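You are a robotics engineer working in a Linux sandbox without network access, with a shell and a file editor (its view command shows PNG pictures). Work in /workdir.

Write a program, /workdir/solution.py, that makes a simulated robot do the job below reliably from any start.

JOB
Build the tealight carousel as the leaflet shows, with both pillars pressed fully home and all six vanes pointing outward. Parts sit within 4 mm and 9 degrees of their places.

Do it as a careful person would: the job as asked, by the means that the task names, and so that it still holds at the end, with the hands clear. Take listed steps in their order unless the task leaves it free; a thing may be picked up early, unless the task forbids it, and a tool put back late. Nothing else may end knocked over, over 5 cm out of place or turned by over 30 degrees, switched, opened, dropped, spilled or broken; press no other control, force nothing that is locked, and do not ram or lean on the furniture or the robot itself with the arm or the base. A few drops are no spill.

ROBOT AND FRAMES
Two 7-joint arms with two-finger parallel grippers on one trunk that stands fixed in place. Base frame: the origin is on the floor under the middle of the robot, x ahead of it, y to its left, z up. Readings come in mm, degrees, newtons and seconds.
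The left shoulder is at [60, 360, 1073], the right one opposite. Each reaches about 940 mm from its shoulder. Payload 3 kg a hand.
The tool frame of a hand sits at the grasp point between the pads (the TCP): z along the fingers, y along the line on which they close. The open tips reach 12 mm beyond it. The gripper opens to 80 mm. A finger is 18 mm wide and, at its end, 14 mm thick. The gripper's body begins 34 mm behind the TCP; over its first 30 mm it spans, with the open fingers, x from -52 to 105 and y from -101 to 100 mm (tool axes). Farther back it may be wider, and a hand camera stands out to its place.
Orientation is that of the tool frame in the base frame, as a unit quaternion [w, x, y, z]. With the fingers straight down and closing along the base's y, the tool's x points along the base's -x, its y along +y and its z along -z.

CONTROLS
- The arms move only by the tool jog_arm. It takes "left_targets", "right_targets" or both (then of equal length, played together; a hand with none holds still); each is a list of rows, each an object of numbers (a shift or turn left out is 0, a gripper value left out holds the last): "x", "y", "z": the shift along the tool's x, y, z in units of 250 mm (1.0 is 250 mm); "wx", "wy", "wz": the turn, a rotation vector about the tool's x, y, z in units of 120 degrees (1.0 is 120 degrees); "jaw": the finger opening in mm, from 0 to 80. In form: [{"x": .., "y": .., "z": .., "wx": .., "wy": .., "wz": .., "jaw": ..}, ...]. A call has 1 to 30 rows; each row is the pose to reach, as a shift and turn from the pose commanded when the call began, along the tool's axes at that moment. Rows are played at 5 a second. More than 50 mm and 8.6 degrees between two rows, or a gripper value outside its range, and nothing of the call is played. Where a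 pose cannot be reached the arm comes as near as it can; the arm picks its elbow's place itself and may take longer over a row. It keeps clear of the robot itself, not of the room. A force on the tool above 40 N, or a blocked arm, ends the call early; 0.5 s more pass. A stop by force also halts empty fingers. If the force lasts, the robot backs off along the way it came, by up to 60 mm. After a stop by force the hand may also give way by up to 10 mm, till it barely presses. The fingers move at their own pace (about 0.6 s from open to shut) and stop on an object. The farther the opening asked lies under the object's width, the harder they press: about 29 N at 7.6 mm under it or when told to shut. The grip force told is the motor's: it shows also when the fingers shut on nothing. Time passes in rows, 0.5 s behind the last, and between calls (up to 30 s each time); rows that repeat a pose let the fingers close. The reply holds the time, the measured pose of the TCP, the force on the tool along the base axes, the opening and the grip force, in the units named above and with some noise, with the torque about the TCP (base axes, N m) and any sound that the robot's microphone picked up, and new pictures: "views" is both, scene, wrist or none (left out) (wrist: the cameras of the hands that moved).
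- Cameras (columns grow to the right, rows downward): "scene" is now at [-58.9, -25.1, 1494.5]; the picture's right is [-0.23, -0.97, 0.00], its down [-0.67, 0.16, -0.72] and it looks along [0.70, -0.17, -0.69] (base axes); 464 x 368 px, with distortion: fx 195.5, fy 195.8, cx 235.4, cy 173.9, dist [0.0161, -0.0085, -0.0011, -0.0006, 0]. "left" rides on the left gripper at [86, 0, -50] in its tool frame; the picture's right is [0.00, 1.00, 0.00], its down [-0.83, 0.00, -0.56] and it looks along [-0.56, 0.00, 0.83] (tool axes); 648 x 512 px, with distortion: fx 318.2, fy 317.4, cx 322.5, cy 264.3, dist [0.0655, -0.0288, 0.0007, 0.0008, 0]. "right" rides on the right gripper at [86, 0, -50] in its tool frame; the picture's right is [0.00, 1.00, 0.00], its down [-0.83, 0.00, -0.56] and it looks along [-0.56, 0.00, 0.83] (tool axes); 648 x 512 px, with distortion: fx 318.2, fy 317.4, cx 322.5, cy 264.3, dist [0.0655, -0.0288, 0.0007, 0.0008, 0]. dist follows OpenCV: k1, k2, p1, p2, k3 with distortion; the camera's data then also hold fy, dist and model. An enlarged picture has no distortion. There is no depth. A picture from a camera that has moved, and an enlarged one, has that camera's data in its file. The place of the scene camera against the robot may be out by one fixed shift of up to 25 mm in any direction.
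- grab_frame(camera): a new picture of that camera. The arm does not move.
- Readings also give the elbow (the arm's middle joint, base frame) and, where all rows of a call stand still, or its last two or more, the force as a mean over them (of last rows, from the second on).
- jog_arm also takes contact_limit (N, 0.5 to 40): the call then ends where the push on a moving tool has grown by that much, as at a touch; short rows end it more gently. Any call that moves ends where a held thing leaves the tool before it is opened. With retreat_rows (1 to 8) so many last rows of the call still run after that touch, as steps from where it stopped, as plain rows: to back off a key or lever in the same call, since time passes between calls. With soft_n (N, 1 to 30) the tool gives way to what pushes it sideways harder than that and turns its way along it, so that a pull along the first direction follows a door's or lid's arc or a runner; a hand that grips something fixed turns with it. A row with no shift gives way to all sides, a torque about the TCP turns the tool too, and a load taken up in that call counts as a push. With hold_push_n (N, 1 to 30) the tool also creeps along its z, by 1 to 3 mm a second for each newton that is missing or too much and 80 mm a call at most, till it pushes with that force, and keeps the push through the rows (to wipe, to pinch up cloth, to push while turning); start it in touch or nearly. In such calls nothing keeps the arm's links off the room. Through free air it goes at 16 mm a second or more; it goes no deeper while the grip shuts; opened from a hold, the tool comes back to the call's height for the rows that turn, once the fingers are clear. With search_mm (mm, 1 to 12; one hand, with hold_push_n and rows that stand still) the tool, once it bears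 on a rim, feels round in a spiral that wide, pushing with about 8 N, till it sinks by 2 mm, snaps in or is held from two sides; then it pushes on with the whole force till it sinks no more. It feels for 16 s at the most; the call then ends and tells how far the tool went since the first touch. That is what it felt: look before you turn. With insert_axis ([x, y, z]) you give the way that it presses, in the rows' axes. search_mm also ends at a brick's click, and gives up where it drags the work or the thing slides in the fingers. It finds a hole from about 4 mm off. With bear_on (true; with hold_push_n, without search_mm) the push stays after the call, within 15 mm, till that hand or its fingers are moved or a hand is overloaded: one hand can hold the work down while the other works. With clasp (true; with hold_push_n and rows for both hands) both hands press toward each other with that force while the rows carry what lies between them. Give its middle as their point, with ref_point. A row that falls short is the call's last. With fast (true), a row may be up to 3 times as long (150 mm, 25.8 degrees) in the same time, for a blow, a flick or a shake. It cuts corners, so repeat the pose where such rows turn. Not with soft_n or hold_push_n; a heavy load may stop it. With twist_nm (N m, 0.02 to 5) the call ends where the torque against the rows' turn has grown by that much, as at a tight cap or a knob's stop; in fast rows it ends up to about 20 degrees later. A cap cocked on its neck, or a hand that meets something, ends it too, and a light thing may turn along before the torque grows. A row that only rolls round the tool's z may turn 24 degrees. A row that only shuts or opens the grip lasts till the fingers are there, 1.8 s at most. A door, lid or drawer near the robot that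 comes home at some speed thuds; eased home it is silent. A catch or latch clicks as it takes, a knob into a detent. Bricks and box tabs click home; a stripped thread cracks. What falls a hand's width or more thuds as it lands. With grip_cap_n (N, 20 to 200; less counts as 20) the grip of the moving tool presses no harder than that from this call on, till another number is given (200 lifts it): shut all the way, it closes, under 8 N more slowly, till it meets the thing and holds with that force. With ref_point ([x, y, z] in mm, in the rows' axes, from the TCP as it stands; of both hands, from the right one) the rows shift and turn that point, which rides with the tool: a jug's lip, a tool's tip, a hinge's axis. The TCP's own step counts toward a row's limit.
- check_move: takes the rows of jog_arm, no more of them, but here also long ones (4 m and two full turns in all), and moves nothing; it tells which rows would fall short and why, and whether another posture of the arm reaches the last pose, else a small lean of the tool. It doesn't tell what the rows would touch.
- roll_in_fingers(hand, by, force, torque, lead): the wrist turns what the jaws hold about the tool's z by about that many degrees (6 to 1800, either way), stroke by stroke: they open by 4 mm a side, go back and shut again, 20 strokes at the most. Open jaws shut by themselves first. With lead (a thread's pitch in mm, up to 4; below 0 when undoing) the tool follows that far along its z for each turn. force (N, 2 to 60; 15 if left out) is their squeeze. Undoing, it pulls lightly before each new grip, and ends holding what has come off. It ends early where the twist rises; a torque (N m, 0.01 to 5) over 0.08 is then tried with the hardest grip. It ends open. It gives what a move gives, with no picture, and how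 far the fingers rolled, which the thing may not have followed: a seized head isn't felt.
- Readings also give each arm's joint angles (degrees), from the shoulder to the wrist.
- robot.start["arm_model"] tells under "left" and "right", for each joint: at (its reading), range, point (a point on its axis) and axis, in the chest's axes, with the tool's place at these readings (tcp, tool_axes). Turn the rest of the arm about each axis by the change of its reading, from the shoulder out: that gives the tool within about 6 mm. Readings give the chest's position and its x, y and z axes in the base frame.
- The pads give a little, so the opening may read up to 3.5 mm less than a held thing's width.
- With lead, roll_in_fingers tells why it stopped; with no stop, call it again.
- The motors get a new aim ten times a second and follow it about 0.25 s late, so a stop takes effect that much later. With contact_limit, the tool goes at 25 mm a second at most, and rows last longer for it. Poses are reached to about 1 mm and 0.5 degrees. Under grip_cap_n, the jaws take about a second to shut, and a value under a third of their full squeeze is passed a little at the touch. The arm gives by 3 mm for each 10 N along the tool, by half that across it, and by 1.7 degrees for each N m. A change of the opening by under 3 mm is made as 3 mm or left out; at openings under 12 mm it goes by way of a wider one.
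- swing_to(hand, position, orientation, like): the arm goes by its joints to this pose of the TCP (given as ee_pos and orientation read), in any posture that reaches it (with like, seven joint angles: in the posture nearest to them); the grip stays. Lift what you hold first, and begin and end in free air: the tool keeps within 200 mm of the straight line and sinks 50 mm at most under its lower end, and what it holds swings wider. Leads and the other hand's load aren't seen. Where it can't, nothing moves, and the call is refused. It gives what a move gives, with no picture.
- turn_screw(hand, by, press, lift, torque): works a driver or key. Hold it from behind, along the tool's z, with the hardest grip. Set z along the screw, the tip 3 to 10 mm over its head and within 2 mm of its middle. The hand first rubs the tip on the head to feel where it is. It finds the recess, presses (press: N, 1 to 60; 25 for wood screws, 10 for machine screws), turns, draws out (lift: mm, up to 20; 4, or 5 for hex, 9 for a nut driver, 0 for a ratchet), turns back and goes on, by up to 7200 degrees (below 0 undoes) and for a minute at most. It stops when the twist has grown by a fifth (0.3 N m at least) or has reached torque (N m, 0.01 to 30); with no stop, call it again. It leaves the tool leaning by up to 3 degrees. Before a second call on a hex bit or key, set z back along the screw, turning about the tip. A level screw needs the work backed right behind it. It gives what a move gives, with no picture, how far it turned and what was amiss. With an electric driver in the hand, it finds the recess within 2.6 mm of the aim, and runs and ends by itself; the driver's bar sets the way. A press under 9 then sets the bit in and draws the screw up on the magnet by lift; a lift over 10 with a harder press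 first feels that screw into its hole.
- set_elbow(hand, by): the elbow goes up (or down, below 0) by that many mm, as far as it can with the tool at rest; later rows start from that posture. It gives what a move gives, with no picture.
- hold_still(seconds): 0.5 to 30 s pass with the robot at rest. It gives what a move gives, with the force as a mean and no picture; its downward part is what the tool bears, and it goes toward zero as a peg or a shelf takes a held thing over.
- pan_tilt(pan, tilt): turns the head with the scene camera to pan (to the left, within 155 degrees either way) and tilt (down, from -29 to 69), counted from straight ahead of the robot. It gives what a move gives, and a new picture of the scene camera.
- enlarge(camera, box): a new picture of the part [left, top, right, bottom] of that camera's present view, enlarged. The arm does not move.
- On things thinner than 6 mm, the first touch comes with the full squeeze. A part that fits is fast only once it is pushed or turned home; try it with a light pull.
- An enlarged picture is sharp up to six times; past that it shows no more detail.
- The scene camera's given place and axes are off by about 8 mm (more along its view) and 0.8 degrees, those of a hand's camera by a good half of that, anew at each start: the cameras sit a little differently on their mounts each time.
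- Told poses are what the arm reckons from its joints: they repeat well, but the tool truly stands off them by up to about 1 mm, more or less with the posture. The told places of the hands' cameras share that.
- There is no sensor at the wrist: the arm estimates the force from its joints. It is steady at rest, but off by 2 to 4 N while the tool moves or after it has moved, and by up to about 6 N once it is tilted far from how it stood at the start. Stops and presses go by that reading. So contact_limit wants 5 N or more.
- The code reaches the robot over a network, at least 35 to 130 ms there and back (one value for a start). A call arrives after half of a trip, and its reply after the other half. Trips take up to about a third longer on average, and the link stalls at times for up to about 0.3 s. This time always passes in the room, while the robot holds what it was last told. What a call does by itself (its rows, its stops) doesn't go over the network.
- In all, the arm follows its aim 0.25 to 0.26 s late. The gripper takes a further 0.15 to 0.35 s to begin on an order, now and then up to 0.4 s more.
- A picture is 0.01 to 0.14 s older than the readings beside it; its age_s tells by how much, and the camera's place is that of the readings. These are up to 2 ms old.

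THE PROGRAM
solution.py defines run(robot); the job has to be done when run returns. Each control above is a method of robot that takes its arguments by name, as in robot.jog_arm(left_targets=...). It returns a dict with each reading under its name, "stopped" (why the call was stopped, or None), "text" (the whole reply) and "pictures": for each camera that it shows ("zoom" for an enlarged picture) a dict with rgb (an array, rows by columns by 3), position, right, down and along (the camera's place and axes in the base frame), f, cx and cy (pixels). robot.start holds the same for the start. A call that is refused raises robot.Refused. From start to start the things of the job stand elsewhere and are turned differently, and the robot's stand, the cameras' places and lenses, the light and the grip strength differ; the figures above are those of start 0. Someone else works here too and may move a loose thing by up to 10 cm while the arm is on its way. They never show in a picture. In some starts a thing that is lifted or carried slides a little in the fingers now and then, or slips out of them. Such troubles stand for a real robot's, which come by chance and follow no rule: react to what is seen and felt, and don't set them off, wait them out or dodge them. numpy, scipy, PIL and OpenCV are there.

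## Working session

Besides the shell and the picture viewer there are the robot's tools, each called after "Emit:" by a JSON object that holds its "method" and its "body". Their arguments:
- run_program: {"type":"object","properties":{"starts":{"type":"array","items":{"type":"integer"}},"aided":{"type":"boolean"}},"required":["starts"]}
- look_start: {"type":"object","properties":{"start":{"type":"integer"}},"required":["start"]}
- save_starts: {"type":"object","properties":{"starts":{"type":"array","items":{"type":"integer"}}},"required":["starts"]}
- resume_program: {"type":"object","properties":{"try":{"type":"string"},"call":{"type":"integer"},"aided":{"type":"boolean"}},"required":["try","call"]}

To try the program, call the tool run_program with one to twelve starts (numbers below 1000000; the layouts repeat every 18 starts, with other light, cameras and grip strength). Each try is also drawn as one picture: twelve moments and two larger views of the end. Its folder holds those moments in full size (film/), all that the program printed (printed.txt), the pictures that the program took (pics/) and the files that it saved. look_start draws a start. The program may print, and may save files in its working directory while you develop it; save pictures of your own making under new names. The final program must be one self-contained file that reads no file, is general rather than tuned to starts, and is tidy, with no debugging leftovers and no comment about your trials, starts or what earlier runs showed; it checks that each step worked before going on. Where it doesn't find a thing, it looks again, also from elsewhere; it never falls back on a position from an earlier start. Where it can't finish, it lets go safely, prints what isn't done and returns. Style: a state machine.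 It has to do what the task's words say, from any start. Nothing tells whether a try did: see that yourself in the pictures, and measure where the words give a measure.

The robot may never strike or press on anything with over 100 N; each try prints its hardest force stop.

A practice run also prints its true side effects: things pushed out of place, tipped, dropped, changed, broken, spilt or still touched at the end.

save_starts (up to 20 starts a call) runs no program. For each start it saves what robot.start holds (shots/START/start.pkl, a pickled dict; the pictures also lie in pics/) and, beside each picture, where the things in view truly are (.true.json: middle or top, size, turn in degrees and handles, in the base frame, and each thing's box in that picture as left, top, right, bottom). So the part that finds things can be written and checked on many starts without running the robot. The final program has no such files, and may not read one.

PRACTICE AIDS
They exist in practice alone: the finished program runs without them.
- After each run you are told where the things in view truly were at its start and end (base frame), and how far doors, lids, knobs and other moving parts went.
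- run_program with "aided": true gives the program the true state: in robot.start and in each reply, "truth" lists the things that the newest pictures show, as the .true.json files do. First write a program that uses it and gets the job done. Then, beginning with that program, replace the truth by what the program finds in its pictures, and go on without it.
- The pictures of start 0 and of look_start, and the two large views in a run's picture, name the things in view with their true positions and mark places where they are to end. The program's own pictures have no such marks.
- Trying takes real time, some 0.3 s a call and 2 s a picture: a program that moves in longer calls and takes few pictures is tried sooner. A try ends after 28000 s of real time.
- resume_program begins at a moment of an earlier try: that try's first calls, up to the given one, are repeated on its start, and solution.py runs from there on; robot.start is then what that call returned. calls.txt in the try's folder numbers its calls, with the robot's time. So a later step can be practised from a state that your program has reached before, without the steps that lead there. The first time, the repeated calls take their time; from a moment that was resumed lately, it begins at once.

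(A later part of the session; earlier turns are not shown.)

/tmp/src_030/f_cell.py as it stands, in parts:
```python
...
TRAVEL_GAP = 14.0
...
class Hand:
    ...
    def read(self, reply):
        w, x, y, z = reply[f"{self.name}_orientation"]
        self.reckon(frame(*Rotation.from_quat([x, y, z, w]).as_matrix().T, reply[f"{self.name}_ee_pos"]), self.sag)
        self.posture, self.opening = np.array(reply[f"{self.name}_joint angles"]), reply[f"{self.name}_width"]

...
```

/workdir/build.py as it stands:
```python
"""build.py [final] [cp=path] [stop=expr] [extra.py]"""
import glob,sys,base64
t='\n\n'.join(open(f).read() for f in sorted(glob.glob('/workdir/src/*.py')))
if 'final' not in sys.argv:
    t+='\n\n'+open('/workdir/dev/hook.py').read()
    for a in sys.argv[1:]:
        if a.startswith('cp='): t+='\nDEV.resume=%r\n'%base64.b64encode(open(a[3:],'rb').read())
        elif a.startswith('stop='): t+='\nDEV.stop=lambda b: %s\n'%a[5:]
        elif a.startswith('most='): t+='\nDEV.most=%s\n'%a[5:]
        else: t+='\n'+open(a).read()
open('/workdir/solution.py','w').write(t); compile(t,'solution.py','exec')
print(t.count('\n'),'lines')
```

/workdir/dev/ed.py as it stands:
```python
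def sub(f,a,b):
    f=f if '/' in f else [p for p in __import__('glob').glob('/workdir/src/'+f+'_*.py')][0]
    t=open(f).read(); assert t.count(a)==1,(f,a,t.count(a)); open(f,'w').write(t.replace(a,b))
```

```bash
cd /workdir && head -30 runs/030_start37/log.txt; cat src/f_cell.py; cat src/e_arm.py
```

```text
  0    0s SURVEY 
  1    2s EXC Traceback (most recent call last):
  File "solution.py", line 2669, in g
    try: r = f(self)
             ~^^^^^^
  File "solution.py", line 2169, in survey
    self.stock.survey()
    ~~~~~~~~~~~~~~~~~^^
  File "solution.py", line 1934, in survey
    views = self.overlook(FIRST_LOOKS, np.zeros(3))
  File "solution.py", line 1961, in overlook
    if posture is not None and cell.try_travel(hand, posture):
                               ~~~~~~~~~~~~~~~^^^^^^^^^^^^^^^
  File "solution.py", line 1229, in try_travel
    self.travel(hand, posture)
    ~~~~~~~~~~~^^^^^^^^^^^^^^^
  File "solution.py", line 1225, in travel
    self.follow(hand, way)
    ~~~~~~~~~~~^^^^^^^^^^^
  File "solution.py", line 2624, in follow
    try: _follow(self, hand, [leg])
         ~~~~~~~^^^^^^^^^^^^^^^^^^^
  File "solution.py", line 1254, in follow
    way = [leg[count:]] * (count < len(leg)) + way[1:]
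          ~~~~~~~~~~~~~~^~~~~~~~~~~~~~~~~~~~
TypeError: can't multiply sequence by non-int of type 'numpy.bool'

While in state 'survey': can't multiply sequence by non-int of type 'numpy.bool'.
  1    2s RECOVER 
  1    2s SURVEY 
# ---------------------------------------------------------------------------------------------------------------------
# The robot at its bench: readings, moves and pictures
# ---------------------------------------------------------------------------------------------------------------------

CAMERA_PLACE = np.array([86.0, 0, -50])
DOWNWARD = frame(-X, Y, -Z)
TRAVEL_GAP = 14.0


class Mishap(Exception):
    """A step didn't work out. The state machine takes stock and tries anew."""


class NoWay(Mishap):
    """A move couldn't be made, but nothing has been touched."""


def camera_turn(picture):
    return frame(picture["right"], picture["down"], picture["along"])


class Hand:
    """A gripper with its arm and its camera. The sag is how the tool stands off its told pose in this posture."""

    def __init__(self, name, start):
        self.name = name
        self.arm = Arm(start["arm_model"][name], frame(*start["chest axes"], start["chest position"]))
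        self.side = np.sign(self.arm.points[0, 1])
        self.lens = {key: value for key, value in start["pictures"][name].items() if key != "rgb"}
        self.frame_size = np.array(start["pictures"][name]["rgb"].shape[1::-1])
        self.mount = inverse(self.arm.tool) @ camera_turn(self.lens)
        self.mount[:3, 3] = CAMERA_PLACE
        self.mount_error, self.sag, self.cast = HERE, HERE, np.zeros(2)
        self.load, self.grip_width = None, 0.0
        self.read(start)

    def read(self, reply):
        w, x, y, z = reply[f"{self.name}_orientation"]
        self.reckon(frame(*Rotation.from_quat([x, y, z, w]).as_matrix().T, reply[f"{self.name}_ee_pos"]), self.sag)
        self.posture, self.opening = np.array(reply[f"{self.name}_joint angles"]), reply[f"{self.name}_width"]

    def reckon(self, told, sag):
        self.told, self.sag, self.tool = told, sag, sag @ told
        if self.load:
            self.load.pose = self.tool @ inverse(self.grip)

    def take(self, load):
        """Notes that the hand holds the load where that now is."""
        self.load, self.grip_width, load.grip = load, self.opening, inverse(load.pose) @ self.tool

    def drop(self):
        self.load.grip = self.load = None

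    @property
    def grip(self):
        return self.load.grip

    @property
    def camera(self):
        return self.tool @ self.mount @ self.mount_error

    def bodies(self, camera=True):
        return [Body(hand_shape(round(self.opening), camera), self.tool)] + self.arm.bodies(self.posture)

    def solids(self, postures, openings=None):
        """The arm, the hand and, unless openings are given, the present load, in each posture."""
        tools = self.arm.forward(postures)
        groups = [hand_solids(tools, self.opening if openings is None else openings), self.arm.solids(postures)]
        if self.load and openings is None:
            groups.append(self.load.shape.solids.at(tools @ inverse(self.grip)))
        return joined(groups)

    def window(self, points):
        """The box of the camera's picture that holds the points."""
        local = carry(inverse(self.camera), points)
        plane = np.clip(local[:, :2] / np.maximum(local[:, 2:], 10), -1.1, 1.1)
        plane *= 1 + np.polyval([self.lens["dist"][1], self.lens["dist"][0], 0], np.square(plane).sum(1))[:, None]
        pixels = np.clip(plane * self.lens["f"] + (self.lens["cx"], self.lens["cy"]), 0, self.frame_size)
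        size = self.frame_size * np.clip(((np.ptp(pixels, axis=0) + 16) / self.frame_size).max(), 1 / 6, 1)
        low = np.clip((pixels.min(0) + pixels.max(0) - size) / 2, 0, self.frame_size - size)
        return np.concatenate([low, low + size]).astype(int).tolist()


def effort(a, b):
    return length((a - b) * (2, 2, 1.5, 1.5, 0.8, 0.8, 0.5))


def legs(arm, start, end):
    """The line between two postures, cut into legs of rows that a jog can take."""
    tools = arm.forward(np.linspace(start, end, 41))
    paces = 40 * step_between(tools[:-1], tools[1:])
    count = int(max(length(paces[:, :3]).max() / 42, length(paces[:, 3:]).max() / 7.5, effort(start, end) / 25)) + 1
    rows = np.linspace(start, end, count + 1)[1:]
    return np.array_split(rows, count // 14 + 1) if effort(start, end) > 0.3 else []


def way_stations(arm, ends, count):
    """Postures that may lie on a way between the two ends: above or beside either, or high up between them."""
    near, between = np.repeat(ends, count, 0), ends[0] + RANDOM.uniform(0, 1, (count, 1)) * (ends[1] - ends[0])
    rises = np.tile(np.linspace(40, 280, count), 2)[:, None]
    above = (shift(rises * RANDOM.uniform((-0.4, -0.2, 1), (0, 0.2, 1), (2 * count, 3))
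                   - np.outer(RANDOM.choice([0, 0, 70], 2 * count), X)) @ arm.forward(near)
             @ shift(np.outer(RANDOM.choice([0, 0, 60], 2 * count), -Z)))
    beside = nudged(arm.forward(near), RANDOM.uniform(-1, 1, (2 * count, 6)) * (80, 110, 40, 12, 12, 12)
                    + (-50, 0, 40, 0, 0, 0))
    high = arm.forward(between)
    high[:, :3, 3] = origin(high) * Y + RANDOM.uniform((480, -150, 950), (700, 150, 1200), (count, 3))
    postures, reached = arm.solve(np.concatenate([above, beside, high]), np.concatenate([near, near, between]))
    return postures[reached]


class Cell:
    """The robot, and what it knows of the things around it."""

    def __init__(self, robot):
        self.robot = robot
        self.left, self.right = self.hands = Hand("left", robot.start), Hand("right", robot.start)
        self.fixtures, self.parts, self.top, self.settled = [], [], None, False

    def other(self, hand):
        return self.left if hand is self.right else self.right

    def scene(self, *but):
        return [body for body in self.fixtures + self.parts if body not in but]

    def at_rest(self, *but):
        """What stands or lies on the bench."""
        return self.scene(self.left.load, self.right.load, *but)

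    def stands_in_hole(self, part):
        bearers = [body.solids for body in self.at_rest(part) if body.shape in (RACKS, BASE, HUB)]
        return clearances(part.shape.solids.at(part.pose[None]), joined(bearers)).min() < -3

    def may_be_brushed(self, body):
        """Whether it is a loose, flat part that lies well on the table."""
        return (body.seat is None and body.shape in (TEALIGHT, BEAM, HUB, VANE)
                and carry(body.pose, body.shape.corners)[:, 0].min() > self.fixtures[0].pose[0, 3] + FRONT + 10)

    def lying_on(self, part):
        """The loose parts that would come up with this one."""
        lifted = part.shape.solids.at(shift(np.outer((0, 5, 10, 16, 24), Z)) @ part.pose)
        gaps = {body: clearances(lifted, body.solids).min(1) for body in self.at_rest(part, *self.fixtures)}
        return [body for body, gap in gaps.items() if not body.seat and gap[1:].min() < min(gap[0], -1.5)]

    def obstacles(self, hand):
        """The solids of the things at rest and of the other arm."""
        other = self.other(hand)
        return joined([body.solids for body in self.at_rest()] + [other.solids(other.posture)])

    def gap(self, hand):
        """How far the hand and its load are from its obstacles."""
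        movers = joined([body.solids for body in hand.bodies()[:1] + [hand.load] if body]).at(HERE[None])
        return clearances(movers, self.obstacles(hand)).min()

    def call(self, control, **arguments):
        try:
            reply = getattr(self.robot, control)(**arguments)
        except self.robot.Refused as refusal:
            raise NoWay(f"{control} was refused: {refusal}") from None
        self.settled = control == "hold_still"
        for hand in self.hands:
            hand.read(reply)
        for hand in self.hands:
            slipped_out = f"({hand.name} hand): the held thing left" in (reply["stopped"] or "")
            if hand.load and (slipped_out or hand.opening < 0.6 < hand.grip_width - 0.4):
                self.parts.remove(hand.load)
                hand.drop()
                raise Mishap(f"the {hand.name} hand has lost its load")
        return reply

    def settle(self):
        if not self.settled:
            self.call("hold_still", seconds=0.5)

    def set_jaws(self, hand, opening):
        for _ in range(2):
            self.call("jog_arm", **{f"{hand.name}_targets": [{"jaw": float(opening)}] * 4})
            if hand.opening > opening - 1.5 and (opening == 0 or hand.opening < opening + 3.5):
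                break

    def slide(self, hand, goal, stride=20.0, **guards):
        """Moves the tool straight to the goal, by the stride in each row. Returns why it stopped short, if it did."""
        step = step_between(hand.tool, goal)
        count = min(int(max(length(step[:3]) / stride, length(step[3:]) / 7)) + 1, 29)
        return self.jog(hand, nudged(hand.tool, np.outer([*range(1, count + 1), count], step / count)), **guards)

    def jog(self, hand, tools, **guards):
        rows = step_between(HERE, inverse(hand.tool) @ tools) / np.repeat([250, 120], 3)
        rows = [dict(zip(("x", "y", "z", "wx", "wy", "wz"), row)) for row in rows.tolist()]
        return self.call("jog_arm", **{f"{hand.name}_targets": rows}, **guards)["stopped"]

    def press_down(self, hand, force, pull, rows):
        """Bears down with the force for so many rows, while the tool is shifted sideways by the pull."""
        tools = shift(np.outer(np.linspace(0, 1, rows), pull)) @ hand.tool
        return self.jog(hand, tools, hold_push_n=force, insert_axis=(-Z @ hand.tool[:3, :3]).tolist())

    def slide_freely(self, hand, goal, stride=20.0, **guards):
        stopped = self.slide(hand, goal, stride, **guards)
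        if length(step_between(hand.tool, goal)) > (2.5 if stopped else 6):
            raise Mishap(f"the {hand.name} hand was held up: {stopped}")

    def clear_posture(self, hand, tool):
        """A posture with the tool at this pose, or above it where that is too near to things; None if there is none."""
        postures, usable = hand.arm.solve(shift(np.outer((0, 50, 100, 160, 220), Z)) @ tool)
        for body in self.at_rest():
            usable &= clearances(hand.solids(postures), body.solids, 25.0).min(1) >= 25
        return postures[usable.argmax()] if usable.any() else None

    def park(self, hand):
        posture = self.clear_posture(hand, shift((610 if hand.load else 540, hand.side * 440, 1060)) @ DOWNWARD)
        if posture is not None:
            self.follow(hand, self.way(hand, posture))

    def travel(self, hand, posture, *further):
        """Brings the arm into the posture. The other one, if empty, makes room for that and the further postures."""
        other = self.other(hand)
        gap = clearances(hand.solids(np.array([posture, *further])), other.solids(other.posture), 30.0).min()
        if gap < 25 and not other.load:
            self.park(other)
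        elif gap < 0:
            raise NoWay(f"the {other.name} hand is in the way")
        try:
            way = self.way(hand, posture)
        except NoWay:
            if other.load:
                raise
            self.park(other)
            way = self.way(hand, posture)
        self.follow(hand, way)

    def try_travel(self, hand, posture):
        try:
            self.travel(hand, posture)
        except NoWay:
            return False
        return True

    def follow(self, hand, way):
        """Jogs the tool along the legs of the way.

        The elbow strays meanwhile, so a leg is cut short where that would bring it near to things. A swing may take any
        detour, so it serves only to bring the elbow back.
        """
        arm, others = hand.arm, self.obstacles(hand)
        while way:
            hand.reckon(hand.told, HERE)
            leg, tools = way[0], np.concatenate([hand.tool[None], arm.forward(way[0])])
            gaps = clearances(arm.solids(leg), others, 80.0)
            strayed = clearances(arm.solids(arm.trace(tools[1:], hand.posture)), others, TRAVEL_GAP)
            count = max(np.append((strayed < np.minimum(gaps - 6, TRAVEL_GAP)).any(1), True).argmax(), 1)
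            stopped = self.jog(hand, tools[1:count + 1])
            if stopped:
                self.slide(hand, tools[max(length(step_between(tools, hand.tool)).argmin() - 2, 0)])
            elif arm.apart(hand.posture, leg[count - 1]) > (8 if gaps[count - 1:].min() < 70 else 25):
                stopped = self.swing(hand, leg[count - 1])
            if stopped or length(step_between(tools[count], hand.tool)) > 8:
                raise (Mishap if stopped else NoWay)(f"the {hand.name} arm was held up: {stopped or 'out of reach'}")
            way = [leg[count:]] * (count < len(leg)) + way[1:]

    def swing(self, hand, posture):
        tool = hand.arm.forward(posture)
        orientation = np.roll(Rotation.from_matrix(tool[:3, :3]).as_quat(), 1).tolist()
        with contextlib.suppress(NoWay):
            return self.call("swing_to", hand=hand.name, position=origin(tool).tolist(), orientation=orientation,
                             like=posture.tolist())["stopped"]

    def way(self, hand, goal):
        """The legs of a short way to the goal that keeps the travel gap, or what gap its ends have."""
        arm, others = hand.arm, self.obstacles(hand)
        ends = np.array([arm.solve(hand.told[None], hand.posture[None])[0][0], goal])
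        needed = clearances(hand.solids(ends), others, TRAVEL_GAP).min(0) - 1.5
        front = min(self.fixtures[0].pose[0, 3] + FRONT + 30 if hand.load else 0,
                    origin(arm.forward(ends))[:, 0].min() - 5)

        def clear(postures):
            over_bench = origin(arm.forward(postures))[:, 0] > front
            return over_bench & (clearances(hand.solids(postures), others, TRAVEL_GAP) >= needed).all(1)

        def passable(a, b):
            return clear(np.linspace(a, b, int(effort(a, b) / 2.5) + 3)).all()

        if passable(*ends):
            return legs(arm, *ends)
        for count in (6, 10, 16, 24):
            stops = way_stations(arm, ends, count)
            stops = np.concatenate([ends, stops[clear(stops)]])
            i, j = np.triu_indices(len(stops), 1)
            for share in (0.5, 0.2, 0.8):
                hopeful = clear(stops[i] + share * (stops[j] - stops[i]))
                i, j = i[hopeful], j[hopeful]
            costs = np.zeros((len(stops), len(stops)))
            costs[i, j] = costs[j, i] = effort(stops[i], stops[j]) + 12
            for _ in range(60):
                onward = csgraph.dijkstra(costs, indices=1, return_predecessors=True)[1]
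                path = [0]
                while onward[path[-1]] >= 0:
                    path.append(onward[path[-1]])
                blocked = [(i, j) for i, j in itertools.pairwise(path) if not passable(stops[i], stops[j])]
                if not blocked:
                    break
                for i, j in blocked:
                    costs[i, j] = costs[j, i] = 0
            if len(path) > 1 and not blocked:
                return [leg for i, j in itertools.pairwise(path) for leg in legs(arm, stops[i], stops[j])]
        raise NoWay(f"no free way for the {hand.name} arm")

    def look(self, hand, points=None):
        """A picture from the hand's camera, enlarged to these points if any are given."""
        self.settle()
        box_ = [0, 0, *hand.frame_size.tolist()] if points is None else hand.window(points)
        picture = self.robot.enlarge(camera=hand.name, box=box_)["pictures"]["zoom"]
        # The picture's axes tell the tool's orientation more finely than the readings do.
        hand.reckon(frame(*hand.mount[:3, :3] @ camera_turn(picture)[:3, :3].T, origin(hand.told)), hand.sag)
        return View(picture, hand.camera, hand.name, hand.cast, self.blockers(hand))

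    def blockers(self, hand):
        """What of the robot may stand in the sight of the hand's camera."""
        return hand.bodies(False)[:1] + self.other(hand).bodies()
# ---------------------------------------------------------------------------------------------------------------------
# Kinematics
# ---------------------------------------------------------------------------------------------------------------------

JOINT_MARGIN, LEAST_BEND = 6.0, 36.0


def tube(start, end, radius):
    pose = shift(start) @ inverse(levelled(end - start))
    return lathe([(radius, 0), (radius, length(end - start))], corners=12, pose=pose)


class Arm:
    """One arm. A posture is an array of its seven joint angles."""

    def __init__(self, model, chest):
        self.axes, self.points = unit(np.array(model["axis"]) @ chest[:3, :3].T), carry(chest, model["point"])
        self.zero, self.tool = np.array(model["at"]), chest @ frame(*model["tool_axes"], model["tcp"])
        low, high = np.array(model["range"]).T
        self.low, self.high = low + JOINT_MARGIN, high - JOINT_MARGIN
        self.low[3] = LEAST_BEND
        self.twists = np.zeros((7, 4, 4))
        self.twists[:, :3, :3] = np.cross(np.eye(3), self.axes[:, None])
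        self.twists[:, :3, 3] = np.cross(self.points, self.axes)
        shoulder, _, upper, elbow, wrist = self.points[:5]
        inward, bend = self.axes[5] * -np.sign(shoulder[1]), self.axes[3]
        back = self.axes[4] * np.sign(self.axes[4] @ (elbow - wrist))
        self.shapes = {
            2: Shape("upper arm", [tube(shoulder, upper, 75), tube(elbow - 115 * bend, elbow + 115 * bend, 65)]),
            4: Shape("forearm", [tube(wrist + 400 * back, wrist + 170 * back, 66),
                                 tube(wrist + 75 * inward + 240 * back, wrist + 75 * inward, 52),
                                 tube(wrist - 58 * inward, wrist + 135 * inward, 58)]),
            5: Shape("wrist", [tube(wrist, self.points[6] - 107 * self.tool[:3, 2], 58)])}
        self.easy = np.array([0, 20, 0, 90, 0, 70, (low[6] + high[6]) / 2])
        self.spread = np.array([120, 120, 50, 120, 110, 110, 220.0])
        samples = self.easy + RANDOM.uniform(-1, 1, (60000, 7)) * (70, 60, 50, 75, 150, 105, 160)
        samples = samples[(samples > self.low).all(1) & (samples < self.high).all(1)]
        tools = self.forward(samples)
        useful = (tools[:, 0, 3] > 350) & (np.abs(tools[:, 2, 3] - 930) < 280) & (tools[:, 2, 2] < 0.7)
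        self.samples = samples[useful]
        self.index = cKDTree(self.features(tools[useful], self.strain(self.samples)))

    @staticmethod
    def features(tools, strain):
        return np.column_stack([origin(tools) / 250, tools[:, :3, 0], tools[:, :3, 2], 0.5 * np.sqrt(strain)])

    def strain(self, postures):
        """How awkward each posture is: about 0.3 for an easy one, and 1 more next to a joint's limit."""
        room = np.minimum(postures - self.low, self.high - postures)
        return (np.square((postures - self.easy) / self.spread) + np.exp(-room / 8)).sum(-1)

    def links(self, postures):
        """How each link has moved from where the model tells it."""
        a = np.radians(postures - self.zero)[..., None, None]
        moves = HERE + np.sin(a) * self.twists + (1 - np.cos(a)) * (self.twists @ self.twists)
        for i in range(1, 7):
            moves[..., i, :, :] = moves[..., i - 1, :, :] @ moves[..., i, :, :]
        return moves

    def forward(self, postures):
        return self.links(postures)[..., 6, :, :] @ self.tool

    def joints(self, moves):
        return (moves[..., :3, :3] @ self.points[..., None])[..., 0] + origin(moves)

    def solids(self, postures):
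        moves = self.links(postures)
        return joined([shape.solids.at(moves[..., link, :, :]) for link, shape in self.shapes.items()])

    def apart(self, one, other):
        """How far the links stand in one posture from where they do in the other."""
        return length(origin(self.solids(one).poses) - origin(self.solids(other).poses)).max()

    def bodies(self, posture):
        moves = self.links(posture)
        return [Body(shape, moves[link]) for link, shape in self.shapes.items()]

    def may_reach(self, tools):
        """False for tool poses that are surely too far away."""
        local = np.einsum("ki,kij->kj", self.points[0] - origin(tools), tools[:, :3, :3])
        return np.hypot(length(local[:, :2]) - 88, local[:, 2] + 210) < 719

    def trace(self, tools, posture):
        """The postures that the arm takes by itself, from this one on, as it is jogged through the tool poses."""
        postures = [posture[None]]
        for tool in tools:
            postures.append(self.solve(tool[None], postures[-1], 4)[0])
        return np.concatenate(postures[1:])

    def solve(self, tools, postures=None, rounds=16):
        """Postures for the tool poses and whether they reach them: easy ones, or those next to the postures given."""
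        ease = postures is None
        if ease:
            postures = self.samples[self.index.query(self.features(tools, np.zeros(len(tools))), eps=0.3)[1]]
        weights = np.array([1, 1, 1, 5, 5, 5.0])
        for i in range(rounds):
            moves = self.links(postures)
            now = moves[:, 6] @ self.tool
            error = step_between(now, tools) * weights
            axes = (moves[..., :3, :3] @ self.axes[..., None])[..., 0]
            levers = np.radians(np.cross(axes, origin(now)[:, None] - self.joints(moves)))
            slopes = np.concatenate([levers, axes], axis=-1) * weights
            relief = np.zeros_like(postures)
            if ease and i < rounds - 4:
                push = np.exp((postures - self.high) / 8) - np.exp((self.low - postures) / 8)
                relief = np.clip(-1500 * (postures - self.easy) / self.spread ** 2 - 40 * push, -12, 12)
            wanted = error * (150 / np.maximum(length(error), 150))[:, None] - (relief[:, None] @ slopes)[:, 0]
            damped = slopes.swapaxes(1, 2) @ slopes + 0.1 * np.eye(6)
            step = relief + (slopes @ np.linalg.solve(damped, wanted[..., None]))[..., 0]
            step *= 25 / np.maximum(np.abs(step).max(1, keepdims=True), 25)
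            postures = np.clip(postures + step, self.low, self.high)
        return postures, length(step_between(self.forward(postures), tools) * weights) < 1.0
```

```bash
cd /workdir && python3 - <<'E'
exec(open('/workdir/dev/ed.py').read())
sub('f','''            count = max(np.append((strayed < np.minimum(gaps - 6, TRAVEL_GAP)).any(1), True).argmax(), 1)
''','''            count = max(int(np.append((strayed < np.minimum(gaps - 6, TRAVEL_GAP)).any(1), True).argmax()), 1)
''')
E
python3 build.py most=1 'stop=sum(s.part is not None for s in b.seats)>=3'
```

```text
2698 lines
```

Emit:
{"method": "run_program", "body": {"starts": [37]}}

```text
start 37: the program ran to its end; ended at 239 s after 146 calls; force stops 0; side effects: none; picture: runs/031_start37/film.png
truly, at the start (base frame, mm): carousel base middle [816.0, -241.0, 755.0], turned -92.0 degrees; scented tealight middle [605.0, -87.0, 748.0], turned -11.0 degrees; scented tealight middle [594.0, 126.0, 748.0], turned 168.0 degrees; scented tealight middle [895.0, -98.0, 748.0], turned -179.0 degrees; scented tealight middle [656.0, -326.0, 748.0], turned -99.0 degrees; finial middle [676.0, -194.0, 753.0], turned 128.0 degrees; fir tree middle [715.0, -101.0, 772.0], turned -178.0 degrees; finial middle [728.0, -371.0, 753.0], turned -12.0 degrees; fir tree middle [787.0, 105.0, 772.0], turned 104.0 degrees; turntable middle [851.0, 61.0, 833.0], turned 45.0 degrees; cross beam middle [590.0, -228.0, 745.0], turned -96.0 degrees; rotor hub middle [678.0, 43.0, 760.0], turned 94.0 degrees; vane middle [572.0, -453.0, 746.0], turned -104.0 degrees; vane middle [672.0, -453.0, 764.0], turned -90.0 degrees; vane middle [724.0, -453.0, 764.0], turned -90.0 degrees; vane middle [776.0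, -453.0, 764.0], turned -90.0 degrees
truly, at the end (base frame, mm): carousel base middle [816.0, -241.0, 755.0], turned -92.0 degrees; scented tealight middle [605.0, -87.0, 748.0], turned -11.0 degrees; scented tealight middle [757.0, -199.0, 772.0], turned -152.0 degrees; scented tealight middle [895.0, -98.0, 748.0], turned -179.0 degrees; scented tealight middle [879.0, -204.0, 772.0], turned 21.0 degrees; finial middle [676.0, -194.0, 753.0], turned 128.0 degrees; fir tree middle [715.0, -101.0, 772.0], turned -178.0 degrees; finial middle [728.0, -371.0, 753.0], turned -12.0 degrees; fir tree middle [787.0, 105.0, 772.0], turned 104.0 degrees; turntable middle [851.0, 61.0, 833.0], turned 45.0 degrees; cross beam middle [590.0, -228.0, 745.0], turned -96.0 degrees; rotor hub middle [678.0, 43.0, 760.0], turned 94.0 degrees; vane middle [572.0, -453.0, 746.0], turned -104.0 degrees; vane middle [672.0, -453.0, 764.0], turned -90.0 degrees; vane middle [776.0, -453.0, 764.0], turned -90.0 degrees; vane middle [828.0, -453.0, 764.0], turned -90.0 degrees
39 While in state 'grasp': the right fingers stand at 0.0 mm, not on the tealight.
146 end; real 158 s, cpu 57 s, mishaps 1
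```

```bash
cd /workdir && cut -c1-220 runs/031_start37/log.txt | head -90
```

```text
  0    0s SURVEY 
 14   20s    LEG left 12 apart 46 [12.6 31.1 15.7 80.9 -12.1 61.8 -62.7] [15.9 35.3 3.1 75.0 -7.8 55.7 -158.3] off [-16.2 2.6 23.0 -0.6 -16.5 2.6 7.9] [-0.4 0.9 -0.2 -0.0 0.1 0.1]
 28   40s    LEG right 12 apart 40 [-2.6 31.2 9.6 77.9 -5.4 71.3 6.7] [9.1 33.4 1.9 73.9 -1.1 72.7 -77.0] off [-15.0 1.9 21.3 -0.1 -12.7 0.8 6.4] [0.4 0.2 0.1 -0.0 -0.2 -0.1]
 31   43s    parts 20 seated 1 top 739.2 [795.8 -24.1 739.2]
 31   43s APPROACH right tealight cost 0.6 at [594.2 127.3 759.7] tilt 1 w 38.0 skew [0.0 0.0 0.0] part tilt 1
 37   81s    m001 teal 0.96 [-0.5 0.2 1.0 1.0 0.3 0.9] drift 
 38   85s    slide right off [0.4 0.1 -0.9 -0.0 0.4 0.3] F [-0.1 0.0 1.5] [0.8 -1.8 1.1]
While in state 'grasp': the right fingers stand at 0.0 mm, not on the tealight.
 39   86s RECOVER 
 41   90s SURVEY 
 68  127s    LEG right 10 apart 26 [-0.9 30.3 -10.2 80.8 5.1 69.2 7.8] [-1.9 23.7 -2.3 89.2 1.0 67.1 82.4] off [13.5 0.9 -16.3 0.1 7.5 0.4 -4.3] [-0.4 -0.2 -0.3 0.2 0.0 -0.0]
 73  136s    LEG right 13 apart 45 [-4.7 27.8 11.2 83.5 -5.8 69.5 -2.4] [10.5 30.7 1.9 78.3 -1.0 71.1 -93.2] off [-18.1 2.2 24.5 0.0 -13.6 0.8 6.9] [0.1 0.5 0.6 0.2 -0.3 0.3]
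 76  138s    confirm: gone [('tealight', '[594.1 127.2 740.6]')] moved []
 76  138s    search tealight colour 0.92 edges 0.77 doubt 0.00 [617.3 48.2 739.1] tilt 1
 76  138s    parts 20 seated 1 top 739.2 [795.8 -24.1 739.2]
 76  138s APPROACH right tealight cost 0.6 at [617.0 48.3 759.0] tilt 1 w 38.0 skew [0.0 0.0 -0.0] part tilt 1
 82  156s    m002 teal 0.97 [0.1 -0.2 1.3 -0.1 0.8 0.7] drift 
 87  164s    m003 teal 0.94 [0.9 0.0 -0.4 -0.1 0.0 -0.0] drift 
 87  164s INSERT right cost 0.3 opening 36.7
 92  170s    sag right tool [0.5 -0.2 0.3 -0.0 0.2 0.3] there [0.3 -0.2 0.3]
 96  177s    sag left tool [-1.9 0.6 -1.2 -0.2 0.2 0.2] there [-1.9 0.7 -1.3]
 98  177s    mend right [-1.1 -1.7 -1.4]
 98  177s    m004 base 0.89 [-1.2 -1.9 -0.3 -0.0 -0.0 0.2] | teal 0.82 [-0.0 0.0 -0.0 0.1 0.1 -0.0] misfit [1.5 28.3 0.2] drift [-0.5 -1.4 -0.4]
102  182s    m005 base 0.81 [-0.1 -0.2 -0.1 -0.0 -0.0 -0.3] | teal 0.82 [-0.1 -0.0 0.1 -0.0 0.0 -0.0] misfit [0.4 9.2 0.3] drift [-0.6 -1.2 -0.2]
103  184s    slide right off [0.3 -0.2 0.4 -0.2 -0.0 -0.1] F [1.0 -0.3 0.2] [0.5 0.2 3.4]
108  190s    m006 base 0.81 [-0.2 -0.3 0.1 0.0 0.0 0.1] | teal 0.98 [0.0 0.1 -0.2 0.1 -0.0 0.1] misfit [0.5 -0.4 0.1] drift [-0.9 -1.1 -0.2]
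108  190s APPROACH right tealight cost 1.4 at [659.4 -324.3 759.2] tilt 19 w 38.0 skew [0.0 0.0 0.0] part tilt 2
112  195s    m007 teal 0.91 [-0.1 0.1 0.0 -1.0 0.1 -0.8] drift 
117  204s    m008 teal 0.95 [1.0 0.1 -1.0 0.2 1.4 0.1] drift 
117  204s INSERT right cost 1.1 opening 36.7
124  213s    sag right tool [1.1 0.5 -0.2 0.1 0.3 0.2] there [0.9 0.6 -0.2]
126  219s    LEG left 10 apart 129 [15.8 30.9 16.5 98.9 -38.3 38.2 -6.7] [10.6 29.3 8.7 88.5 53.0 43.9 -107.5] off [-38.8 15.8 51.4 3.9 -48.2 -12.2 25.2] [-1.5 0.1 0.5 0.1 -0.1 -0.2]
130  223s    sag left tool [1.1 1.8 -1.3 -0.2 0.3 -0.0] there [0.0 1.2 -0.7]
132  223s    m009 base 0.86 [-0.1 0.1 0.1 -0.0 -0.0 -0.1] | teal 0.85 [-0.1 0.0 0.1 0.2 0.0 0.1] misfit [1.6 29.0 0.5] drift [-0.3 -0.2 0.2]
136  228s    m010 base 0.80 [-0.1 -0.1 0.1 -0.0 -0.0 -0.2] | teal 0.86 [0.2 -0.0 -0.2 0.1 0.2 0.0] misfit [0.9 8.3 0.1] drift [-0.3 -0.2 0.2]
140  231s    m011 base 0.82 [0.2 0.1 0.0 -0.0 -0.0 -0.0] | teal 0.86 [0.1 0.0 -0.1 -0.0 -0.1 0.0] misfit [0.4 8.9 0.1] drift [-0.2 -0.2 0.1]
141  234s    STOP jog_arm stopped in row 6 (right hand): contact
141  234s    slide right off [0.9 -0.2 2.2 0.1 0.2 -0.2] F [0.8 0.0 0.5] [-0.1 1.2 4.0]
146  238s    m012 base 0.81 [-0.1 -0.2 0.2 -0.0 -0.0 -0.1] | teal 0.97 [-0.5 -0.1 0.0 -0.2 -0.1 0.1] misfit [0.5 -0.2 0.1] drift [-0.3 -0.3 0.3]
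146  238s dev stop
end; real 158 s, cpu 57 s, mishaps 1
```

```bash
cd /workdir && python3 build.py most=8
```

```text
2696 lines
```

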